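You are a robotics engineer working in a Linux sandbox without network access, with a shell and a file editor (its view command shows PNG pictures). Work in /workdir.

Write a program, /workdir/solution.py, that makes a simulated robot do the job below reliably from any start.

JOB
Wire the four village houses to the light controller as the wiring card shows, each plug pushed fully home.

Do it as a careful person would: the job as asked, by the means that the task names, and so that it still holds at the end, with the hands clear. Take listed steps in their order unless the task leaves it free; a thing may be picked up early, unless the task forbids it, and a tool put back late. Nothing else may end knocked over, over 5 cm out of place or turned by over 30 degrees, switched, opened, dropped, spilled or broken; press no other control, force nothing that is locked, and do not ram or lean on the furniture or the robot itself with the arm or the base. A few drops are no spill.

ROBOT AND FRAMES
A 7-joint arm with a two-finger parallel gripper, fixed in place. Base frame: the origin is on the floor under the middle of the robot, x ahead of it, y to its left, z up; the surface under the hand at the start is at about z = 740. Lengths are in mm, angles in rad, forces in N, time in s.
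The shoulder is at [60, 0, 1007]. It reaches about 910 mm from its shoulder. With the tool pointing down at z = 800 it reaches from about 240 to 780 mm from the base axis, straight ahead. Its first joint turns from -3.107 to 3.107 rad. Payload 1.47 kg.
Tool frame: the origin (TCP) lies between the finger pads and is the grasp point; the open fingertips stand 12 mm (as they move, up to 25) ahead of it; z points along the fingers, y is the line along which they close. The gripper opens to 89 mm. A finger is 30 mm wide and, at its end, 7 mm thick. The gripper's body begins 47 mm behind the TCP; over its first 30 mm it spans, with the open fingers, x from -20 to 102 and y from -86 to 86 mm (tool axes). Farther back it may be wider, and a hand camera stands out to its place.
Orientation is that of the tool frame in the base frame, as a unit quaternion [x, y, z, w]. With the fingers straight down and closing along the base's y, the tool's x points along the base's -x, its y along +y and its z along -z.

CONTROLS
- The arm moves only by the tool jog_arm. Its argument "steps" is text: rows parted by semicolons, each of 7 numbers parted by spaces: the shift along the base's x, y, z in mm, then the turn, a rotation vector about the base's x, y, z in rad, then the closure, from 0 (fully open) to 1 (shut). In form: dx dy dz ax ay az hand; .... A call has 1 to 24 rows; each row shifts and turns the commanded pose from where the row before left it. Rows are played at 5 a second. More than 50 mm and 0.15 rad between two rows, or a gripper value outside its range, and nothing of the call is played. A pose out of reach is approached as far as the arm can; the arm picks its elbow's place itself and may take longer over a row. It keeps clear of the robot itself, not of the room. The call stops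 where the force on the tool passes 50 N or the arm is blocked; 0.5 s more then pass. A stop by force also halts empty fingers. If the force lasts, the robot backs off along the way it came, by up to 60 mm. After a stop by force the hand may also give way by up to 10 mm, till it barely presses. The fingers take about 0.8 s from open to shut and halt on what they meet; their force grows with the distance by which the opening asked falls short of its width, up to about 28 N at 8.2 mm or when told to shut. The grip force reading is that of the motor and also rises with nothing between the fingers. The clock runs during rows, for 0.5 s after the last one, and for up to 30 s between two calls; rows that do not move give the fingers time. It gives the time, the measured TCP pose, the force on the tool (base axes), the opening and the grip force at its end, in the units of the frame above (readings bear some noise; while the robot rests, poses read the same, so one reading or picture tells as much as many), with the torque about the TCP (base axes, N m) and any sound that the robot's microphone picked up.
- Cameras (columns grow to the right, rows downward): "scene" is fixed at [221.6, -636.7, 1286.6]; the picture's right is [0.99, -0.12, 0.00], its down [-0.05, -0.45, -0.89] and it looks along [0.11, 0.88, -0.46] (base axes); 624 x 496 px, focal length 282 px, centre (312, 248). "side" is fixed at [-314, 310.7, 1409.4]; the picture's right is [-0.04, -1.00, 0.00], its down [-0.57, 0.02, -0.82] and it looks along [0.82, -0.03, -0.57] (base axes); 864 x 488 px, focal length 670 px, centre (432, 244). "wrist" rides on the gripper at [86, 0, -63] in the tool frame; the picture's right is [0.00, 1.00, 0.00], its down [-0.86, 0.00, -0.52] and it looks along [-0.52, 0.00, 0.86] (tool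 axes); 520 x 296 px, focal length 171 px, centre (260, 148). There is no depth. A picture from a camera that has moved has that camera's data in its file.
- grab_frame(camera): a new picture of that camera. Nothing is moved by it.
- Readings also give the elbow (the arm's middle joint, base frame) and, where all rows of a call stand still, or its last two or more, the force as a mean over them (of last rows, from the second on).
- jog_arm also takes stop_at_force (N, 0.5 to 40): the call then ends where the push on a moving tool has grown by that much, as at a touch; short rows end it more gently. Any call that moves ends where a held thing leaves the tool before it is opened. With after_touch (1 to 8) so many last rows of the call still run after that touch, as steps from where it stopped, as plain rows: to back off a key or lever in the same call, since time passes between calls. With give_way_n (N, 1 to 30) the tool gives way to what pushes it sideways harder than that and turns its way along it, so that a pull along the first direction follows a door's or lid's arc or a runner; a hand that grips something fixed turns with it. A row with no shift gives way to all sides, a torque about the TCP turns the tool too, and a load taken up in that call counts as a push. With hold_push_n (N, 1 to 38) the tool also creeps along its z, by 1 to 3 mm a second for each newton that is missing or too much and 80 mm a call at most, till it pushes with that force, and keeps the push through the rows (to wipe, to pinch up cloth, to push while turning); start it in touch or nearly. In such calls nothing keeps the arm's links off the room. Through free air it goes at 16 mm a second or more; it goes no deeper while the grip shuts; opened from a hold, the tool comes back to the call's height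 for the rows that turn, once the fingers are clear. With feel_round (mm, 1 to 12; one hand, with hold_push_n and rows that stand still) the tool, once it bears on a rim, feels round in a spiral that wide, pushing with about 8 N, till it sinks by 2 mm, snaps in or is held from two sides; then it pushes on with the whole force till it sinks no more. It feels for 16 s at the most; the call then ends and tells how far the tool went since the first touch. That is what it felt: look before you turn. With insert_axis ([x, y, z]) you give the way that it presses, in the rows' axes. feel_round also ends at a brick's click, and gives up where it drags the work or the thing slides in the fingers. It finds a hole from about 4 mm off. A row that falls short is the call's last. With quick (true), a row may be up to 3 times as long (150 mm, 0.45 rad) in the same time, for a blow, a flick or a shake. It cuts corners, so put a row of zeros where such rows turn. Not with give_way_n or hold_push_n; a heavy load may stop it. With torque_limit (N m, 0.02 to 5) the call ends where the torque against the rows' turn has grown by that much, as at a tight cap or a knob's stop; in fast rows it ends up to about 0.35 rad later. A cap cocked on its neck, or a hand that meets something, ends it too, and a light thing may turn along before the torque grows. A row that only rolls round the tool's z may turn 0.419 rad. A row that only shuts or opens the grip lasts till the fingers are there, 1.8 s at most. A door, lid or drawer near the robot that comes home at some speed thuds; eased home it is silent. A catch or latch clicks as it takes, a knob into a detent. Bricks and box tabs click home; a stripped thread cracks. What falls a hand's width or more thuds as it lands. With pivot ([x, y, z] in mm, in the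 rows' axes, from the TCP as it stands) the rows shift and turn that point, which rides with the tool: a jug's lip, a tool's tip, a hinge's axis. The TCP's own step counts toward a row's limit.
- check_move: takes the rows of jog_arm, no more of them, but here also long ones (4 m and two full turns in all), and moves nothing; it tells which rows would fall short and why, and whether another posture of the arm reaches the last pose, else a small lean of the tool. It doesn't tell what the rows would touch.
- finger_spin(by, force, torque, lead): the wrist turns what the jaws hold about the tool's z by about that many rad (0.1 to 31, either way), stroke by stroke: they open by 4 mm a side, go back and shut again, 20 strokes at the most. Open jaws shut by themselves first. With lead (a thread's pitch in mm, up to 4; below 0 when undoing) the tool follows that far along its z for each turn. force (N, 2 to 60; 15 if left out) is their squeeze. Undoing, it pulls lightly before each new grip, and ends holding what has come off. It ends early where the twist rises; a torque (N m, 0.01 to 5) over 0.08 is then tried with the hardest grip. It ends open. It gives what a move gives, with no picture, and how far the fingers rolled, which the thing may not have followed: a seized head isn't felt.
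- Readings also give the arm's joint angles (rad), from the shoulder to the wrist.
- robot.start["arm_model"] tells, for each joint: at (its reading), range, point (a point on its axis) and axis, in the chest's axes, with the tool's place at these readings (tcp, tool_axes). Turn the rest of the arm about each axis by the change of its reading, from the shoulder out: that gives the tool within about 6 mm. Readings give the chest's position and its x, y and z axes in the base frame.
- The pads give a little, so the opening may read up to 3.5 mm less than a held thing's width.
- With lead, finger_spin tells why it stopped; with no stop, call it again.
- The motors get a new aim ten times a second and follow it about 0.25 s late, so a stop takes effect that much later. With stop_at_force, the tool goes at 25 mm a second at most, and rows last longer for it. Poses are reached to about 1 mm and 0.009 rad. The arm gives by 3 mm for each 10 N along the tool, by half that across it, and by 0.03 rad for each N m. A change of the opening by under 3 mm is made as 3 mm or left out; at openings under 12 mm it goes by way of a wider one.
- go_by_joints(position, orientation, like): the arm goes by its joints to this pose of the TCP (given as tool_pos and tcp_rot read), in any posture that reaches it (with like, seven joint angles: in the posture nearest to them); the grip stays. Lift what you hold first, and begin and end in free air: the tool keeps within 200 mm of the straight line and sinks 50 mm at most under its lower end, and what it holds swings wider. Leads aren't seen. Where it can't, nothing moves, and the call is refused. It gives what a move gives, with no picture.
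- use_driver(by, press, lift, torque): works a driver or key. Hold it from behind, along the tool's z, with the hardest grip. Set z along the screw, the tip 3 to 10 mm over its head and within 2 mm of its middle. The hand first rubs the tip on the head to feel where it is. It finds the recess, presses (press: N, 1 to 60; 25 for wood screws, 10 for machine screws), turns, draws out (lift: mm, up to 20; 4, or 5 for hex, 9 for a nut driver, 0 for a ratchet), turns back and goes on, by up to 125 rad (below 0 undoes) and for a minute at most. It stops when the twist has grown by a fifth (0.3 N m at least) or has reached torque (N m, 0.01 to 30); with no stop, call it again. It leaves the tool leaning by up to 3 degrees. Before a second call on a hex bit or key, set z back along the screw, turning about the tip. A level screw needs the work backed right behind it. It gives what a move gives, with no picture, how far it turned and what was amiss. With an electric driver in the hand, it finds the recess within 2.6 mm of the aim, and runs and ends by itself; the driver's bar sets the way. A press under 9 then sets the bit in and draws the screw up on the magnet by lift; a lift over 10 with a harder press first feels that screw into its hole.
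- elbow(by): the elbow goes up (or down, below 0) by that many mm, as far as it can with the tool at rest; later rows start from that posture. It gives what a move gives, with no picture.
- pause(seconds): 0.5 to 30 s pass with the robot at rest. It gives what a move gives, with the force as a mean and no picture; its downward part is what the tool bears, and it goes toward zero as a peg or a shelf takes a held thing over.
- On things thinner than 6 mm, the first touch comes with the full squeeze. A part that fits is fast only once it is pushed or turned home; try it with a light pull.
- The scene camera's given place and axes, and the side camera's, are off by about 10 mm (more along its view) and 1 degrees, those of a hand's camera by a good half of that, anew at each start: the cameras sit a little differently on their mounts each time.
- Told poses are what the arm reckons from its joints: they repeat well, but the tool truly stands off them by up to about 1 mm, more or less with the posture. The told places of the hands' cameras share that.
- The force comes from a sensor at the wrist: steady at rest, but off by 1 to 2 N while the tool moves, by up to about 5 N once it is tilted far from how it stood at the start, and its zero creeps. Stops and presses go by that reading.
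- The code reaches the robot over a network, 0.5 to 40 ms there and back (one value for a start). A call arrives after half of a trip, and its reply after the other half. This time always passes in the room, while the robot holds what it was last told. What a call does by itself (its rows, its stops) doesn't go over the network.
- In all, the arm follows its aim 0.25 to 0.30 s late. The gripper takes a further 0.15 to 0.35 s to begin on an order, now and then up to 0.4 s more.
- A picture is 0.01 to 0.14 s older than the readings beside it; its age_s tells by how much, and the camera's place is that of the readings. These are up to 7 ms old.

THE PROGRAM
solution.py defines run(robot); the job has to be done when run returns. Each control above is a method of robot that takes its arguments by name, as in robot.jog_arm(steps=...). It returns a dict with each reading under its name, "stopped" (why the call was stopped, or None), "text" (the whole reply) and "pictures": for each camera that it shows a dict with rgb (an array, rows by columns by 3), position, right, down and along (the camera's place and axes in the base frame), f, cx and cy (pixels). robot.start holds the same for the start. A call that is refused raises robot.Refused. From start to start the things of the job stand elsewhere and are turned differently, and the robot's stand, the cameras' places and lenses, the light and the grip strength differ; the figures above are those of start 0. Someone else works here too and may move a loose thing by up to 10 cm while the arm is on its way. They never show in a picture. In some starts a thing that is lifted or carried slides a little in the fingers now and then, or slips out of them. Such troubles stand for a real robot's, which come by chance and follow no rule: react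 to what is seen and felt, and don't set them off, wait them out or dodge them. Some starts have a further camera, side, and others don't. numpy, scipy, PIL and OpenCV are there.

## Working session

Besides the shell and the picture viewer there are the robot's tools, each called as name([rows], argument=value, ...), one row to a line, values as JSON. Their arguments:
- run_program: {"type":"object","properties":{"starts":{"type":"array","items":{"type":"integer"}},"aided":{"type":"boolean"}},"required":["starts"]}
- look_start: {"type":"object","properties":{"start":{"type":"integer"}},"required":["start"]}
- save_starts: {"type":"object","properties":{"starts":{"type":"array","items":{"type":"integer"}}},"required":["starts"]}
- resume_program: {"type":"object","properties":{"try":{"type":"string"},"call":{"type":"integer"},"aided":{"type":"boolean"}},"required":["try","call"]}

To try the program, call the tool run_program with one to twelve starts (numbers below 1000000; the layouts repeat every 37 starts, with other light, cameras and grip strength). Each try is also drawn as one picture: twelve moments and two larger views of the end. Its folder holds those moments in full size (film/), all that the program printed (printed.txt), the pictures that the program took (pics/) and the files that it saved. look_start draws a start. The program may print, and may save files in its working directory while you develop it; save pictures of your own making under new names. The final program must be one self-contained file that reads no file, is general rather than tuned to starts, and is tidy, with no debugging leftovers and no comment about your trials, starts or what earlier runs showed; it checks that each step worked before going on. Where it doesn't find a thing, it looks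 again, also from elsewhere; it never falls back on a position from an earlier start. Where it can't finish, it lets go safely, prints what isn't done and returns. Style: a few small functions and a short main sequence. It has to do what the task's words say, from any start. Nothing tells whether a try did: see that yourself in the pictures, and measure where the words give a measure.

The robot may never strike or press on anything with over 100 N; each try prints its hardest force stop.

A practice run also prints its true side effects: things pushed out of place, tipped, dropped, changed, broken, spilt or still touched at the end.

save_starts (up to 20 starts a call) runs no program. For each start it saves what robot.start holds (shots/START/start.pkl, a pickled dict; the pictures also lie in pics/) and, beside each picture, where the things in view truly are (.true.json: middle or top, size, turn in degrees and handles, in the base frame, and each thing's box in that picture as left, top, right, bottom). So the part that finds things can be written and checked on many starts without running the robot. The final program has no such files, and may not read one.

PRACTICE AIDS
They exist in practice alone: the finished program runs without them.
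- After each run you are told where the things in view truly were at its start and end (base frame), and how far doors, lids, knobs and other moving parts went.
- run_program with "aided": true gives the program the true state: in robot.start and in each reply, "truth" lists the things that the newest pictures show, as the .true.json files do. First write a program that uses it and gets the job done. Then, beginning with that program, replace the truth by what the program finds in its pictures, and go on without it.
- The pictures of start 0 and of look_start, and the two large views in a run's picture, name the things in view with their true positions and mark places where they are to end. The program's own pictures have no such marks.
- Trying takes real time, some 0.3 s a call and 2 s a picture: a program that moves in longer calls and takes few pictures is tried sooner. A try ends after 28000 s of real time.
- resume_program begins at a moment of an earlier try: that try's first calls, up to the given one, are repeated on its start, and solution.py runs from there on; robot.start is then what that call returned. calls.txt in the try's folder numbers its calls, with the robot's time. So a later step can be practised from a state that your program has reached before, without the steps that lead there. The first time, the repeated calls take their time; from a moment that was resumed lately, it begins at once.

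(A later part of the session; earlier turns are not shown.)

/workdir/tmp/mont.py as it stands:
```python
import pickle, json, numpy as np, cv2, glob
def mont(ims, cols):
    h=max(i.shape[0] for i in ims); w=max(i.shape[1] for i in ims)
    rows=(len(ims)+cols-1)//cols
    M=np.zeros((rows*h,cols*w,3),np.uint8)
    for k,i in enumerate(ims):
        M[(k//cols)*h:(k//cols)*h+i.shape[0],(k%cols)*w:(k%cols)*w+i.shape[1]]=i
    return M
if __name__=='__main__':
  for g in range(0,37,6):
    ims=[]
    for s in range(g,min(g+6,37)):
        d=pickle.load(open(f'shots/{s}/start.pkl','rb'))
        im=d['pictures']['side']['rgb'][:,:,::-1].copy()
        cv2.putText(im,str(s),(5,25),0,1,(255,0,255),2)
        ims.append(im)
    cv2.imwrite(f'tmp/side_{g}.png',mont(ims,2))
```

View /workdir/tmp/sideb_12.png

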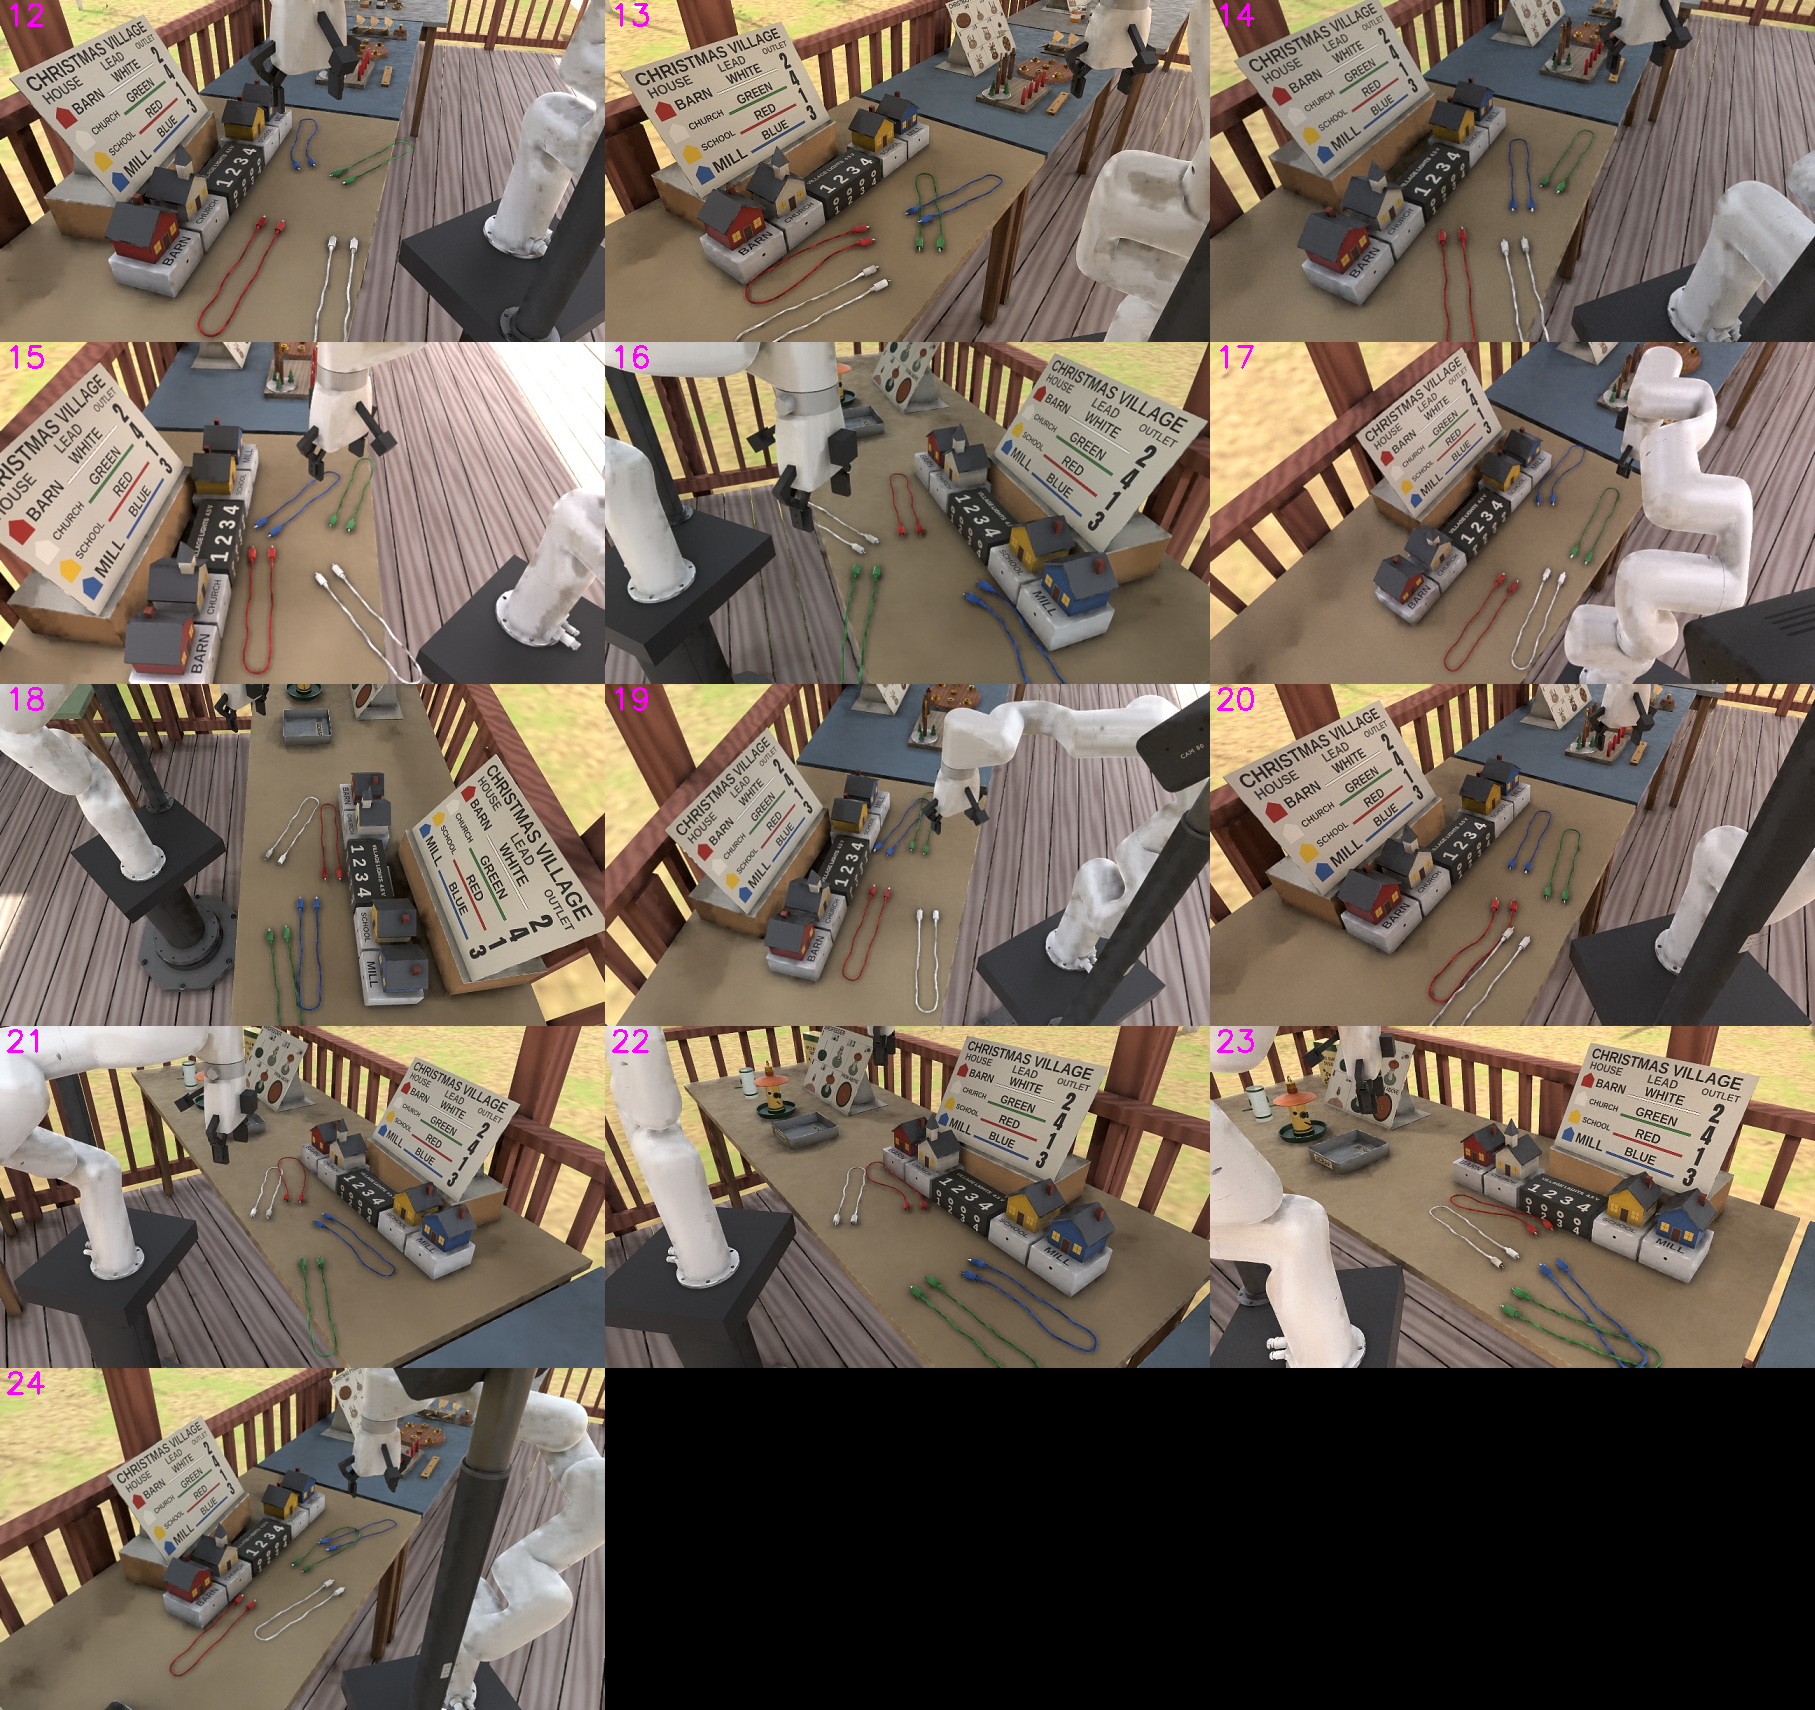

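View /workdir/tmp/sideb_25.png

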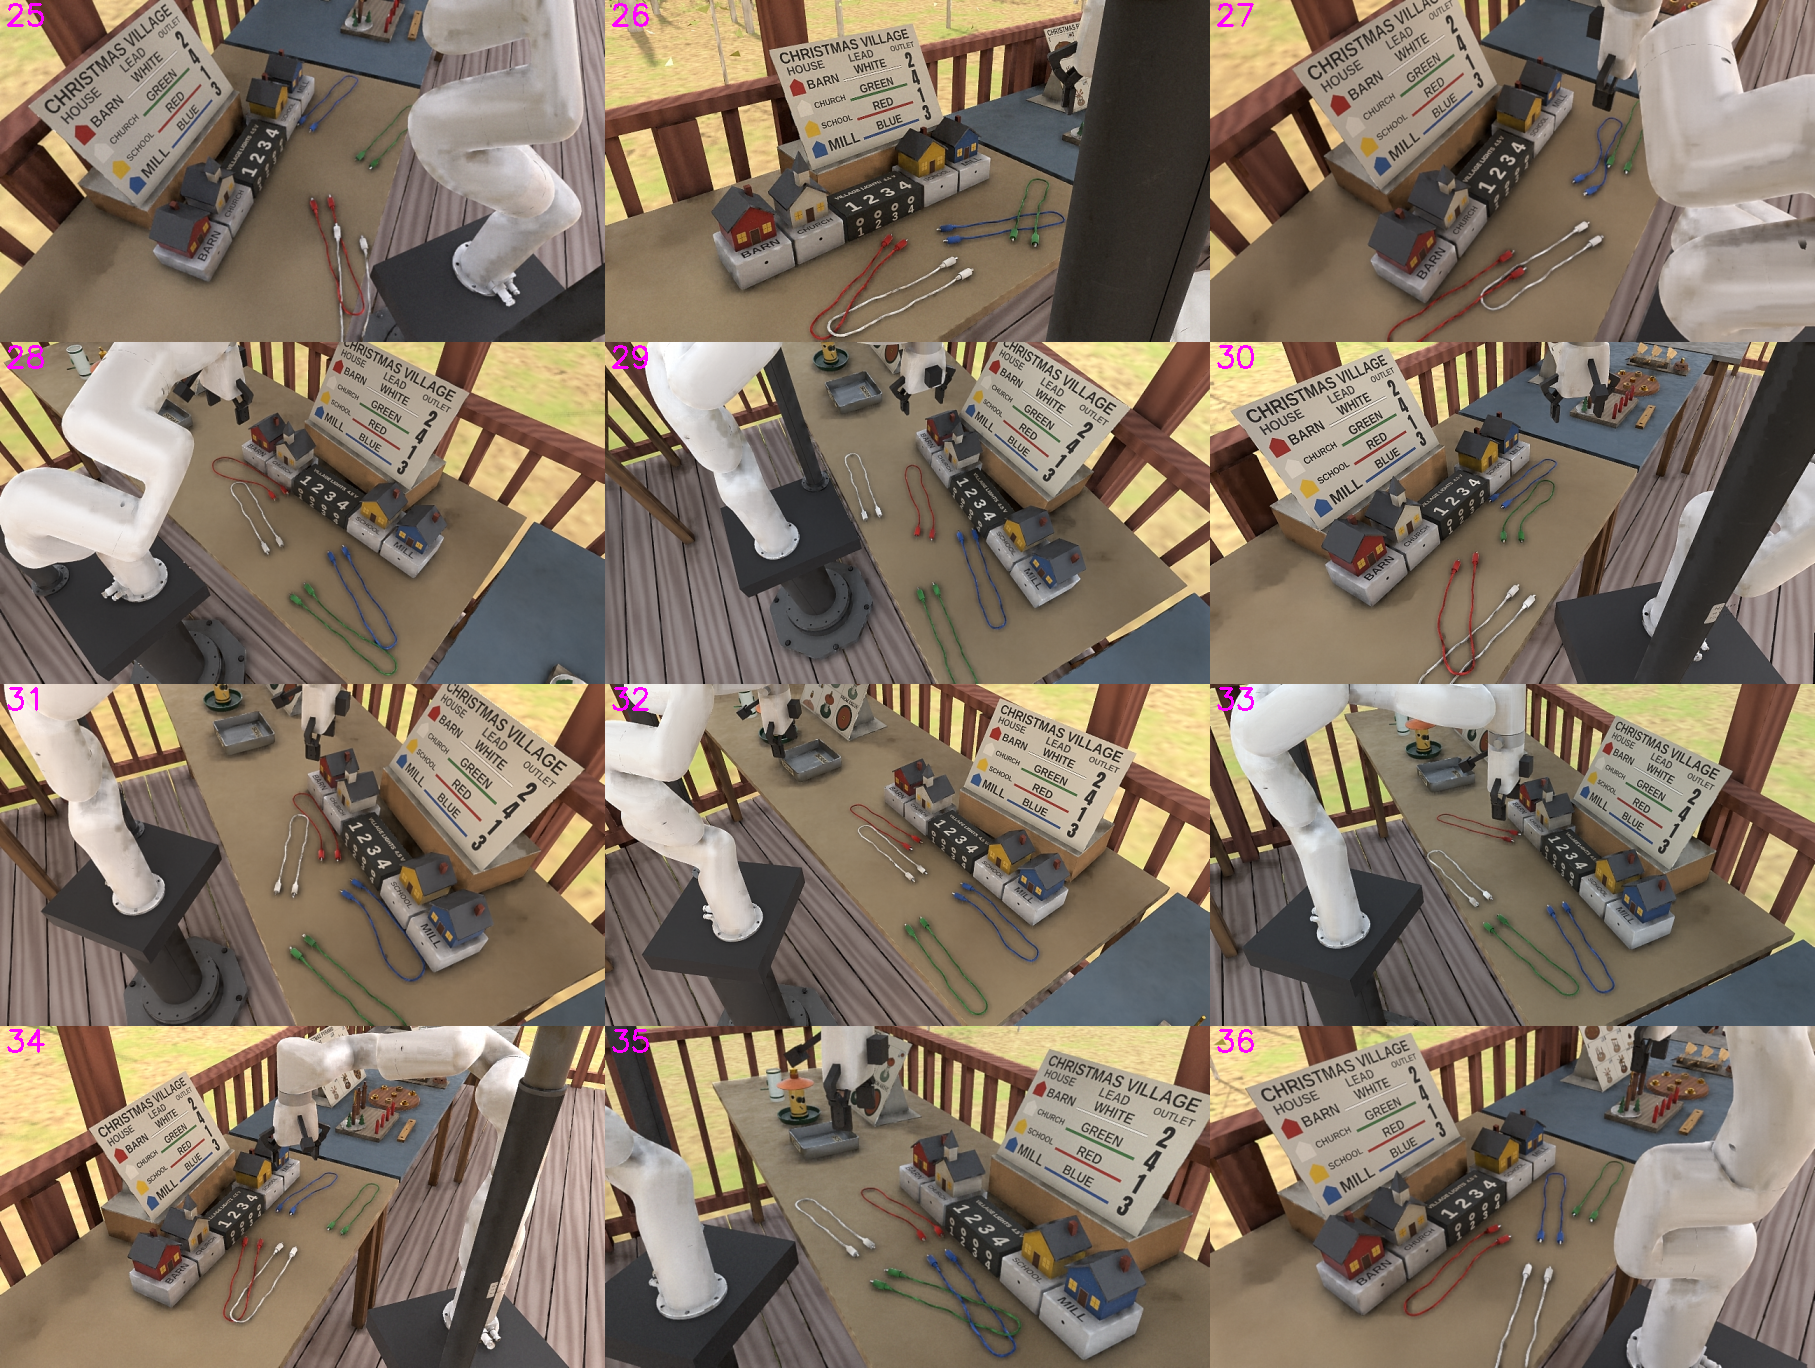

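```bash
cd /workdir; python3 - <<'E'
import pickle, numpy as np, cv2
d=pickle.load(open('shots/0/start.pkl','rb'))
im=d['pictures']['side']['rgb'][:,:,::-1]
a=cv2.resize(im[130:440,90:560],None,fx=3.5,fy=3.5,interpolation=cv2.INTER_CUBIC)
cv2.imwrite('tmp/a.png',a)
p=d['pictures']['side']
def ray(u,v,z):
    r=p['along']+p['right']*(u-p['cx'])/p['f']+p['down']*(v-p['cy'])/p['f']
    return p['position']+r*(z-p['position'][2])/r[2]
for u,v in [(166,424),(238,383),(312,336),(408,281),(492,221)]:
    print(ray(u,v,740))
E
```

```text
[266.52747413 623.11800658 740.        ]
[333.45051007 545.95873826 740.        ]
[422.82125248 455.99794233 740.        ]
[548.05725353 314.03708993 740.        ]
[721.86934427 157.01843457 740.        ]
```

View /workdir/tmp/a.png

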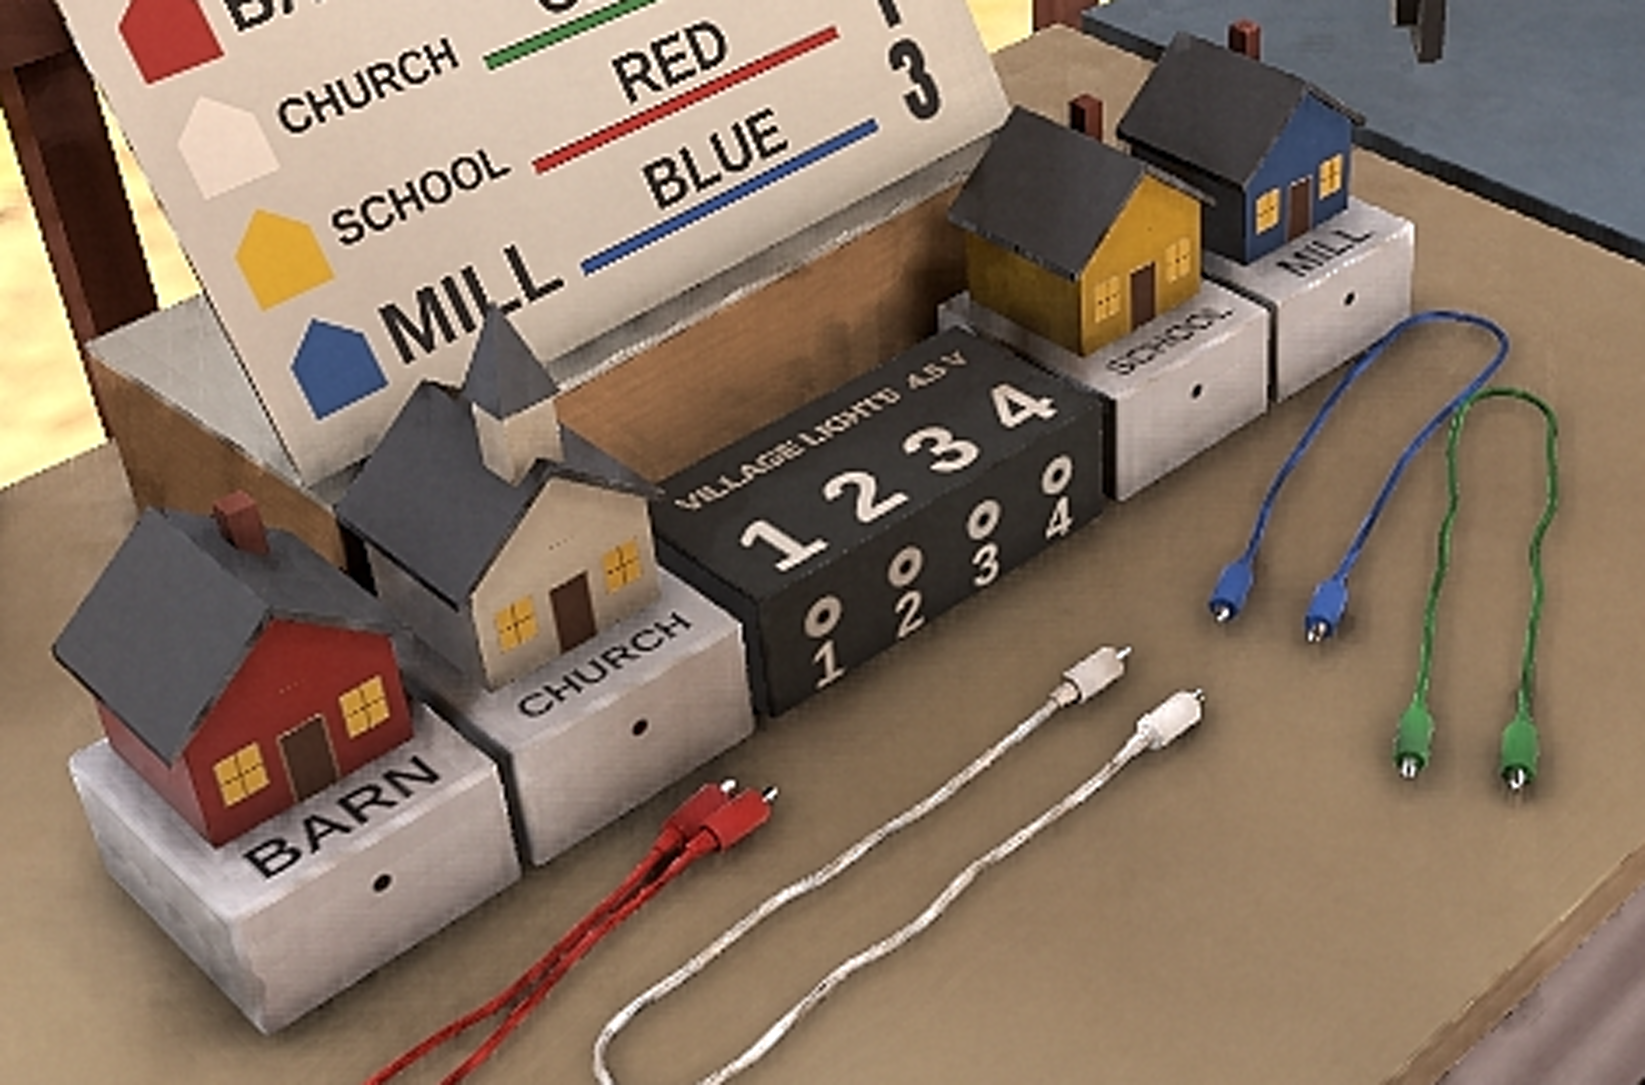

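```bash
cd /workdir; cat > solution.py <<'E'
import numpy as np, pickle, time, os
from scipy.spatial.transform import Rotation as Rot
LOG=[]
class Arm:
    def __init__(s,robot):
        s.r=robot; s.last=robot.start; s.grip=0.0
    @property
    def p(s): return np.array(s.last['tool_pos'],float)
    @property
    def R(s): return Rot.from_quat(s.last['tcp_rot']).as_matrix()
    def move(s,p,R=None,grip=None,step=40,**kw):
        if grip is not None: s.grip=grip
        d=np.array(p)-s.p
        w=np.zeros(3) if R is None else Rot.from_matrix(R@s.R.T).as_rotvec()
        n=int(max(1,np.ceil(np.linalg.norm(d)/step),np.ceil(np.linalg.norm(w)/0.14)))
        row=' '.join('%.4f'%x for x in [*(d/n),*(w/n),s.grip])
        t=time.time()
        s.last=s.r.jog_arm(steps=';'.join([row]*n),**kw)
        print('move',np.round(p,1),'->',s.last['tool_pos'],s.last['tcp_rot'],s.last['t'],s.last['stopped'],list(s.last.get('pictures',{})),round(time.time()-t,2))
        return s.last
    def pic(s,tag,cam='wrist'):
        t=time.time()
        r=s.r.grab_frame(camera=cam)
        LOG.append((tag,dict(r),dict(s.last)))
        print('pic',tag,round(time.time()-t,2),r.get('t'))
        return r
def ori(yaw,tilt=0):
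    a=np.array([np.cos(yaw),np.sin(yaw),0]); up=np.array([0,0,1.])
    z=-up*np.cos(tilt)+a*np.sin(tilt); x=-a*np.cos(tilt)-up*np.sin(tilt)
    return np.c_[x,np.cross(z,x),z]
def run(robot):
    print(os.getcwd())
    A=Arm(robot)
    n=np.array([.714,.7,0]); u=np.array([.7,-.714,0]); c=np.array([485,385,740.]); yaw=np.arctan2(n[1],n[0]); up=np.array([0,0,1.])
    r=A.move(c-n*120+up*300,ori(yaw)); print(r['text']); print([k for k in r])
    r=A.pic('high'); print(r['text']); print([k for k in r])
    A.move(c-n*120+up*200,ori(yaw)); A.pic('mid')
    A.move(c-n*80+up*120,ori(yaw)); A.pic('low')
    A.move(c-n*60+up*70,ori(yaw),grip=0.8); A.move(A.p); A.pic('near'); A.pic('near','side')
    for s in (-260,-150,150,260):
        A.move(c-n*70+up*70+u*s,ori(yaw)); A.pic('h%d'%s)
    A.move(np.array([427,300,800.]),ori(np.radians(-44))); A.pic('w1')
    A.move(np.array([427,300,775.]),ori(np.radians(-44)),grip=0.6); A.pic('w2'); A.pic('w2','side');A.pic('w2','scene')
    A.move(np.array([427,300,900.]),ori(np.radians(-44)),grip=1); A.move(A.p); A.pic('w3')
    pickle.dump(LOG,open('log.pkl','wb'))
E
```

```text
(no output)
```

run_program(starts=[0], aided=true)

```text
start 0: the program ran to its end; ended at 19 s after 27 calls; force stops 0; side effects: none; picture: runs/003_start0/film.png
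truly, at the start (base frame, mm): white lead middle [332.0, 421.0, 742.0]; white plug middle [427.0, 300.0, 746.0], turned 46.0 degrees; white plug middle [457.0, 333.0, 746.0], turned 46.0 degrees; green lead middle [553.0, 145.0, 742.0]; green plug middle [401.0, 156.0, 746.0], turned 78.0 degrees; green plug middle [410.0, 199.0, 746.0], turned 78.0 degrees; red lead middle [252.0, 569.0, 742.0]; red plug middle [374.0, 475.0, 746.0], turned 49.0 degrees; red plug middle [377.0, 490.0, 746.0], turned 57.0 degrees; blue lead middle [643.0, 189.0, 743.0]; blue plug middle [498.0, 228.0, 746.0], turned 71.0 degrees; blue plug middle [512.0, 270.0, 746.0], turned 71.0 degrees
truly, at the end (base frame, mm): white lead middle [332.0, 421.0, 742.0]; white plug middle [427.0, 300.0, 746.0], turned 46.0 degrees; white plug middle [457.0, 333.0, 746.0], turned 46.0 degrees; green lead middle [553.0, 145.0, 742.0]; green plug middle [401.0, 156.0, 746.0], turned 78.0 degrees; green plug middle [410.0, 199.0, 746.0], turned 78.0 degrees; red lead middle [252.0, 569.0, 742.0]; red plug middle [374.0, 475.0, 746.0], turned 49.0 degrees; red plug middle [377.0, 490.0, 746.0], turned 57.0 degrees; blue lead middle [643.0, 189.0, 743.0]; blue plug middle [498.0, 228.0, 746.0], turned 71.0 degrees; blue plug middle [512.0, 270.0, 746.0], turned 71.0 degrees; wiring card middle [679.0, 567.0, 917.0], turned -42.0 degrees
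/workdir/runs/003_start0
move [ 399.3  301.  1040. ] -> [400.2, 301.0, 1039.8] [-0.379, 0.926, 0.0, -0.002] 2.0 None [] 1.0
t: 2.0
tool_pos: [400.2, 301.0, 1039.8]
tcp_rot: [-0.379, 0.926, 0.0, -0.002]
ft_force: [0.5, -0.3, -0.1]
moment: [0.04, 0.06, 0.01]
grip_width: 88.9
grasp_force: 0.1
joint angles: [1.864, -0.182, -1.056, 1.922, -0.161, 1.316, -3.063]
elbow: [112.0, -13.0, 1299.8]
joints allow a turn about the tool's z of: [6.109, -0.698]
chest position: [0.1, 0.1, 1006.9]
chest axes: [[1.0, 0.0, -0.0001], [0.0, 1.0, 0.0], [0.0001, 0.0, 1.0]]
['stopped', 'text', 't', 'tool_pos', 'tcp_rot', 'ft_force', 'moment', 'grip_width', 'grasp_force', 'joint angles', 'elbow', "joints allow a turn about the tool's z of", 'chest position', 'chest axes', 'truth', 'pictures']
pic high 0.34 None
taken
['stopped', 'text', 'taken', 'truth', 'pictures']
move [399.3 301.  940. ] -> [398.5, 300.9, 940.3] [-0.379, 0.926, 0.001, 0.002] 3.2 None [] 0.73
pic mid 0.35 None
move [427.9 329.  860. ] -> [427.9, 328.4, 859.5] [-0.378, 0.926, 0.001, 0.0] 4.5 None [] 0.76
pic low 0.29 None
move [442.2 343.  810. ] -> [441.9, 343.8, 810.3] [-0.379, 0.926, -0.002, -0.002] 6.2 None [] 0.91
move [441.9 343.8 810.3] -> [441.9, 343.8, 810.4] [-0.379, 0.926, -0.002, -0.002] 6.9 None [] 0.62
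pic near 0.28 None
pic near 0.5 None
move [253.  521.6 810. ] -> [325.1, 453.7, 810.1] [-0.374, 0.928, 0.001, 0.001] 8.7 None [] 1.08
pic h-260 0.28 None
move [330.  443.1 810. ] -> [329.7, 442.9, 810.1] [-0.379, 0.926, 0.001, 0.002] 9.4 None [] 0.47
pic h-150 0.28 None
move [540.  228.9 810. ] -> [540.4, 228.4, 808.9] [-0.379, 0.925, -0.002, 0.0] 11.6 None [] 1.32
pic h150 0.47 None
move [617.  150.4 810. ] -> [616.5, 150.3, 810.8] [-0.38, 0.925, 0.0, -0.003] 12.8 None [] 0.73
pic h260 0.28 None
move [427. 300. 800.] -> [427.6, 300.5, 800.0] [0.376, 0.926, -0.002, 0.002] 15.7 None [] 1.68
pic w1 0.34 None
move [427. 300. 775.] -> [426.9, 299.9, 775.0] [0.375, 0.927, 0.001, -0.003] 17.0 None [] 0.78
pic w2 0.43 None
pic w2 0.53 None
pic w2 0.45 None
move [427. 300. 900.] -> [426.3, 300.0, 899.7] [0.374, 0.927, -0.001, 0.002] 18.4 None [] 0.87
move [426.3 300.  899.7] -> [426.3, 300.3, 899.7] [0.376, 0.927, -0.001, 0.002] 19.2 None [] 0.47
pic w3 0.31 None
```

```bash
cd /workdir; ls runs/003_start0 runs/003_start0/pics | head -60; cat runs/003_start0/calls.txt | cut -c1-200; python3 - <<'E'
import pickle, numpy as np, cv2,sys
sys.path.insert(0,'tmp')
from mont import mont
L=pickle.load(open('runs/003_start0/log.pkl','rb'))
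ims=[]
for tag,r,l in L:
    for c,p in r['pictures'].items():
        if c=='wrist':
            im=cv2.resize(p['rgb'][:,:,::-1],None,fx=1.6,fy=1.6,interpolation=cv2.INTER_CUBIC)
            cv2.putText(im,tag,(5,25),0,1,(255,0,255),2); ims.append(im)
            print(tag,l['joint angles'],l['grip_width'],l['text'] if tag=='h-260' else '')
cv2.imwrite('tmp/a.png',mont(ims[:6],2)); cv2.imwrite('tmp/b.png',mont(ims[6:],2))
print(L[3][1]['truth'])
E
```

```text
runs/003_start0:
calls.txt
film
film.png
log.pkl
pics
printed.txt
solution.py

runs/003_start0/pics:
000_scene.json
000_scene.png
000_side.json
000_side.png
000_wrist.json
000_wrist.png
002_wrist.json
002_wrist.png
004_wrist.json
004_wrist.png
006_wrist.json
006_wrist.png
010_wrist.json
010_wrist.png
011_side.json
011_side.png
013_wrist.json
013_wrist.png
015_wrist.json
015_wrist.png
018_wrist.json
018_wrist.png
020_wrist.json
020_wrist.png
022_wrist.json
022_wrist.png
025_wrist.json
025_wrist.png
026_side.json
026_side.png
027_scene.json
027_scene.png
030_wrist.json
030_wrist.png
1 2.0 s jog_arm
2 2.0 s grab_frame
3 3.2 s jog_arm
4 3.2 s grab_frame
5 4.5 s jog_arm
6 4.5 s grab_frame
7 6.2 s jog_arm
8 6.9 s jog_arm
9 7.0 s grab_frame
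10 7.0 s grab_frame
11 8.7 s jog_arm
12 8.7 s grab_frame
13 9.4 s jog_arm
14 9.4 s grab_frame
15 11.6 s jog_arm
16 11.6 s grab_frame
17 12.8 s jog_arm
18 12.8 s grab_frame
19 15.7 s jog_arm
20 15.7 s grab_frame
21 17.0 s jog_arm
22 17.0 s grab_frame
23 17.1 s grab_frame
24 17.1 s grab_frame
25 18.4 s jog_arm
26 19.2 s jog_arm
27 19.2 s grab_frame
high [1.864, -0.182, -1.056, 1.922, -0.161, 1.316, -3.063] 88.9 
mid [2.112, -0.14, -1.347, 2.152, -0.159, 1.023, -3.068] 88.9 
low [2.763, -0.531, -1.932, 2.072, -0.614, 0.962, -2.754] 88.9 
near [2.845, -0.785, -1.969, 1.988, -0.881, 1.011, -2.602] 17.6 
h-260 [3.058, -1.33, -1.599, 1.904, -1.354, 1.464, -2.103] 17.6 t: 8.7
tool_pos: [325.1, 453.7, 810.1]
tcp_rot: [-0.374, 0.928, 0.001, 0.001]
ft_force: [0.1, -0.3, 0.2]
moment: [0.04, 0.01, 0.0]
grip_width: 17.6
grasp_force: 0.1
joint angles: [3.058, -1.33, -1.599, 1.904, -1.354, 1.464, -2.103]
elbow: [348.0, 29.0, 1076.0]
out of reach, approached as far as the arm can: row 5 (row 5: joint 1 at its end (1 is at the shoulder); short by 25.0 mm and 0.0 rad)
joints allow a turn about the tool's z of: [5.061, -0.873]
chest position: [-0.0, -0.0, 1006.9]
chest axes: [[1.0, 0.0, 0.0], [0.0, 1.0, 0.0], [0.0, 0.0, 1.0]]
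h-150 [3.019, -1.326, -1.595, 1.934, -1.353, 1.461, -2.121] 17.6 
h150 [2.482, -1.353, -1.592, 1.873, -1.372, 1.489, -2.717] 17.6 
h260 [2.436, -1.375, -1.609, 1.667, -1.377, 1.52, -2.967] 17.6 
w1 [2.569, -1.248, -1.621, 2.107, -1.318, 1.372, -0.871] 17.6 
w2 [2.573, -1.274, -1.676, 2.115, -1.36, 1.326, -0.867] 35.5 
w3 [2.538, -1.157, -1.414, 2.039, -1.138, 1.52, -0.916] 0.0 
[{'name': 'white lead', 'centre': [332.0, 421.0, 742.0], 'corners': [[412.0, 315.0, 746.0], [442.0, 347.0, 746.0], [262.0, 510.0, 742.0], [238.0, 487.0, 742.0]], 'top_z': 746.0}, {'name': 'white plug', 'centre': [427.0, 300.0, 746.0], 'size': [14.0, 14.0, 46.0], 'yaw': 46.0, 'tilt': 90, 'foot_top_z': [737.0, 756.0]}, {'name': 'white plug', 'centre': [457.0, 333.0, 746.0], 'size': [14.0, 14.0, 46.0], 'yaw': 46.0, 'tilt': 90, 'foot_top_z': [737.0, 756.0]}, {'name': 'green lead', 'centre': [553.0, 145.0, 742.0], 'corners': [[664.0, 106.0, 742.0], [669.0, 138.0, 742.0], [431.0, 195.0, 746.0], [421.0, 152.0, 746.0]], 'top_z': 746.0}, {'name': 'green plug', 'centre': [401.0, 156.0, 746.0], 'size': [14.0, 14.0, 46.0], 'yaw': 78.0, 'tilt': 90, 'foot_top_z': [737.0, 756.0]}, {'name': 'green plug', 'centre': [410.0, 199.0, 746.0], 'size': [14.0, 14.0, 46.0], 'yaw': 78.0, 'tilt': 90, 'foot_top_z': [737.0, 756.0]}, {'name': 'red lead', 'centre': [252.0, 569.0, 742.0], 'corners': [[358.0, 489.0, 746.0], [360.0, 502.0, 746.0], [161.0, 643.0, 742.0], [144.0, 615.0, 742.0]], 'top_z': 746.0}, {'name': 'red plug', 'centre': [374.0, 475.0, 746.0], 'size': [14.0, 14.0, 46.0], 'yaw': 49.0, 'tilt': 90, 'foot_top_z': [737.0, 756.0]}, {'name': 'red plug', 'centre': [377.0, 490.0, 746.0], 'size': [14.0, 14.0, 46.0], 'yaw': 57.0, 'tilt': 90, 'foot_top_z': [737.0, 756.0]}, {'name': 'blue lead', 'centre': [643.0, 189.0, 743.0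], 'corners': [[731.0, 116.0, 742.0], [744.0, 155.0, 744.0], [531.0, 263.0, 746.0], [517.0, 221.0, 746.0]], 'top_z': 746.0}, {'name': 'blue plug', 'centre': [498.0, 228.0, 746.0], 'size': [14.0, 14.0, 46.0], 'yaw': 71.0, 'tilt': 90, 'foot_top_z': [737.0, 756.0]}, {'name': 'blue plug', 'centre': [512.0, 270.0, 746.0], 'size': [14.0, 14.0, 46.0], 'yaw': 71.0, 'tilt': 90, 'foot_top_z': [737.0, 756.0]}, {'name': 'wiring card', 'centre': [679.0, 567.0, 917.0], 'size': [420.0, 192.0, 354.0], 'yaw': -42.0, 'tilt': 0, 'foot_top_z': [740.0, 1094.0]}]
```

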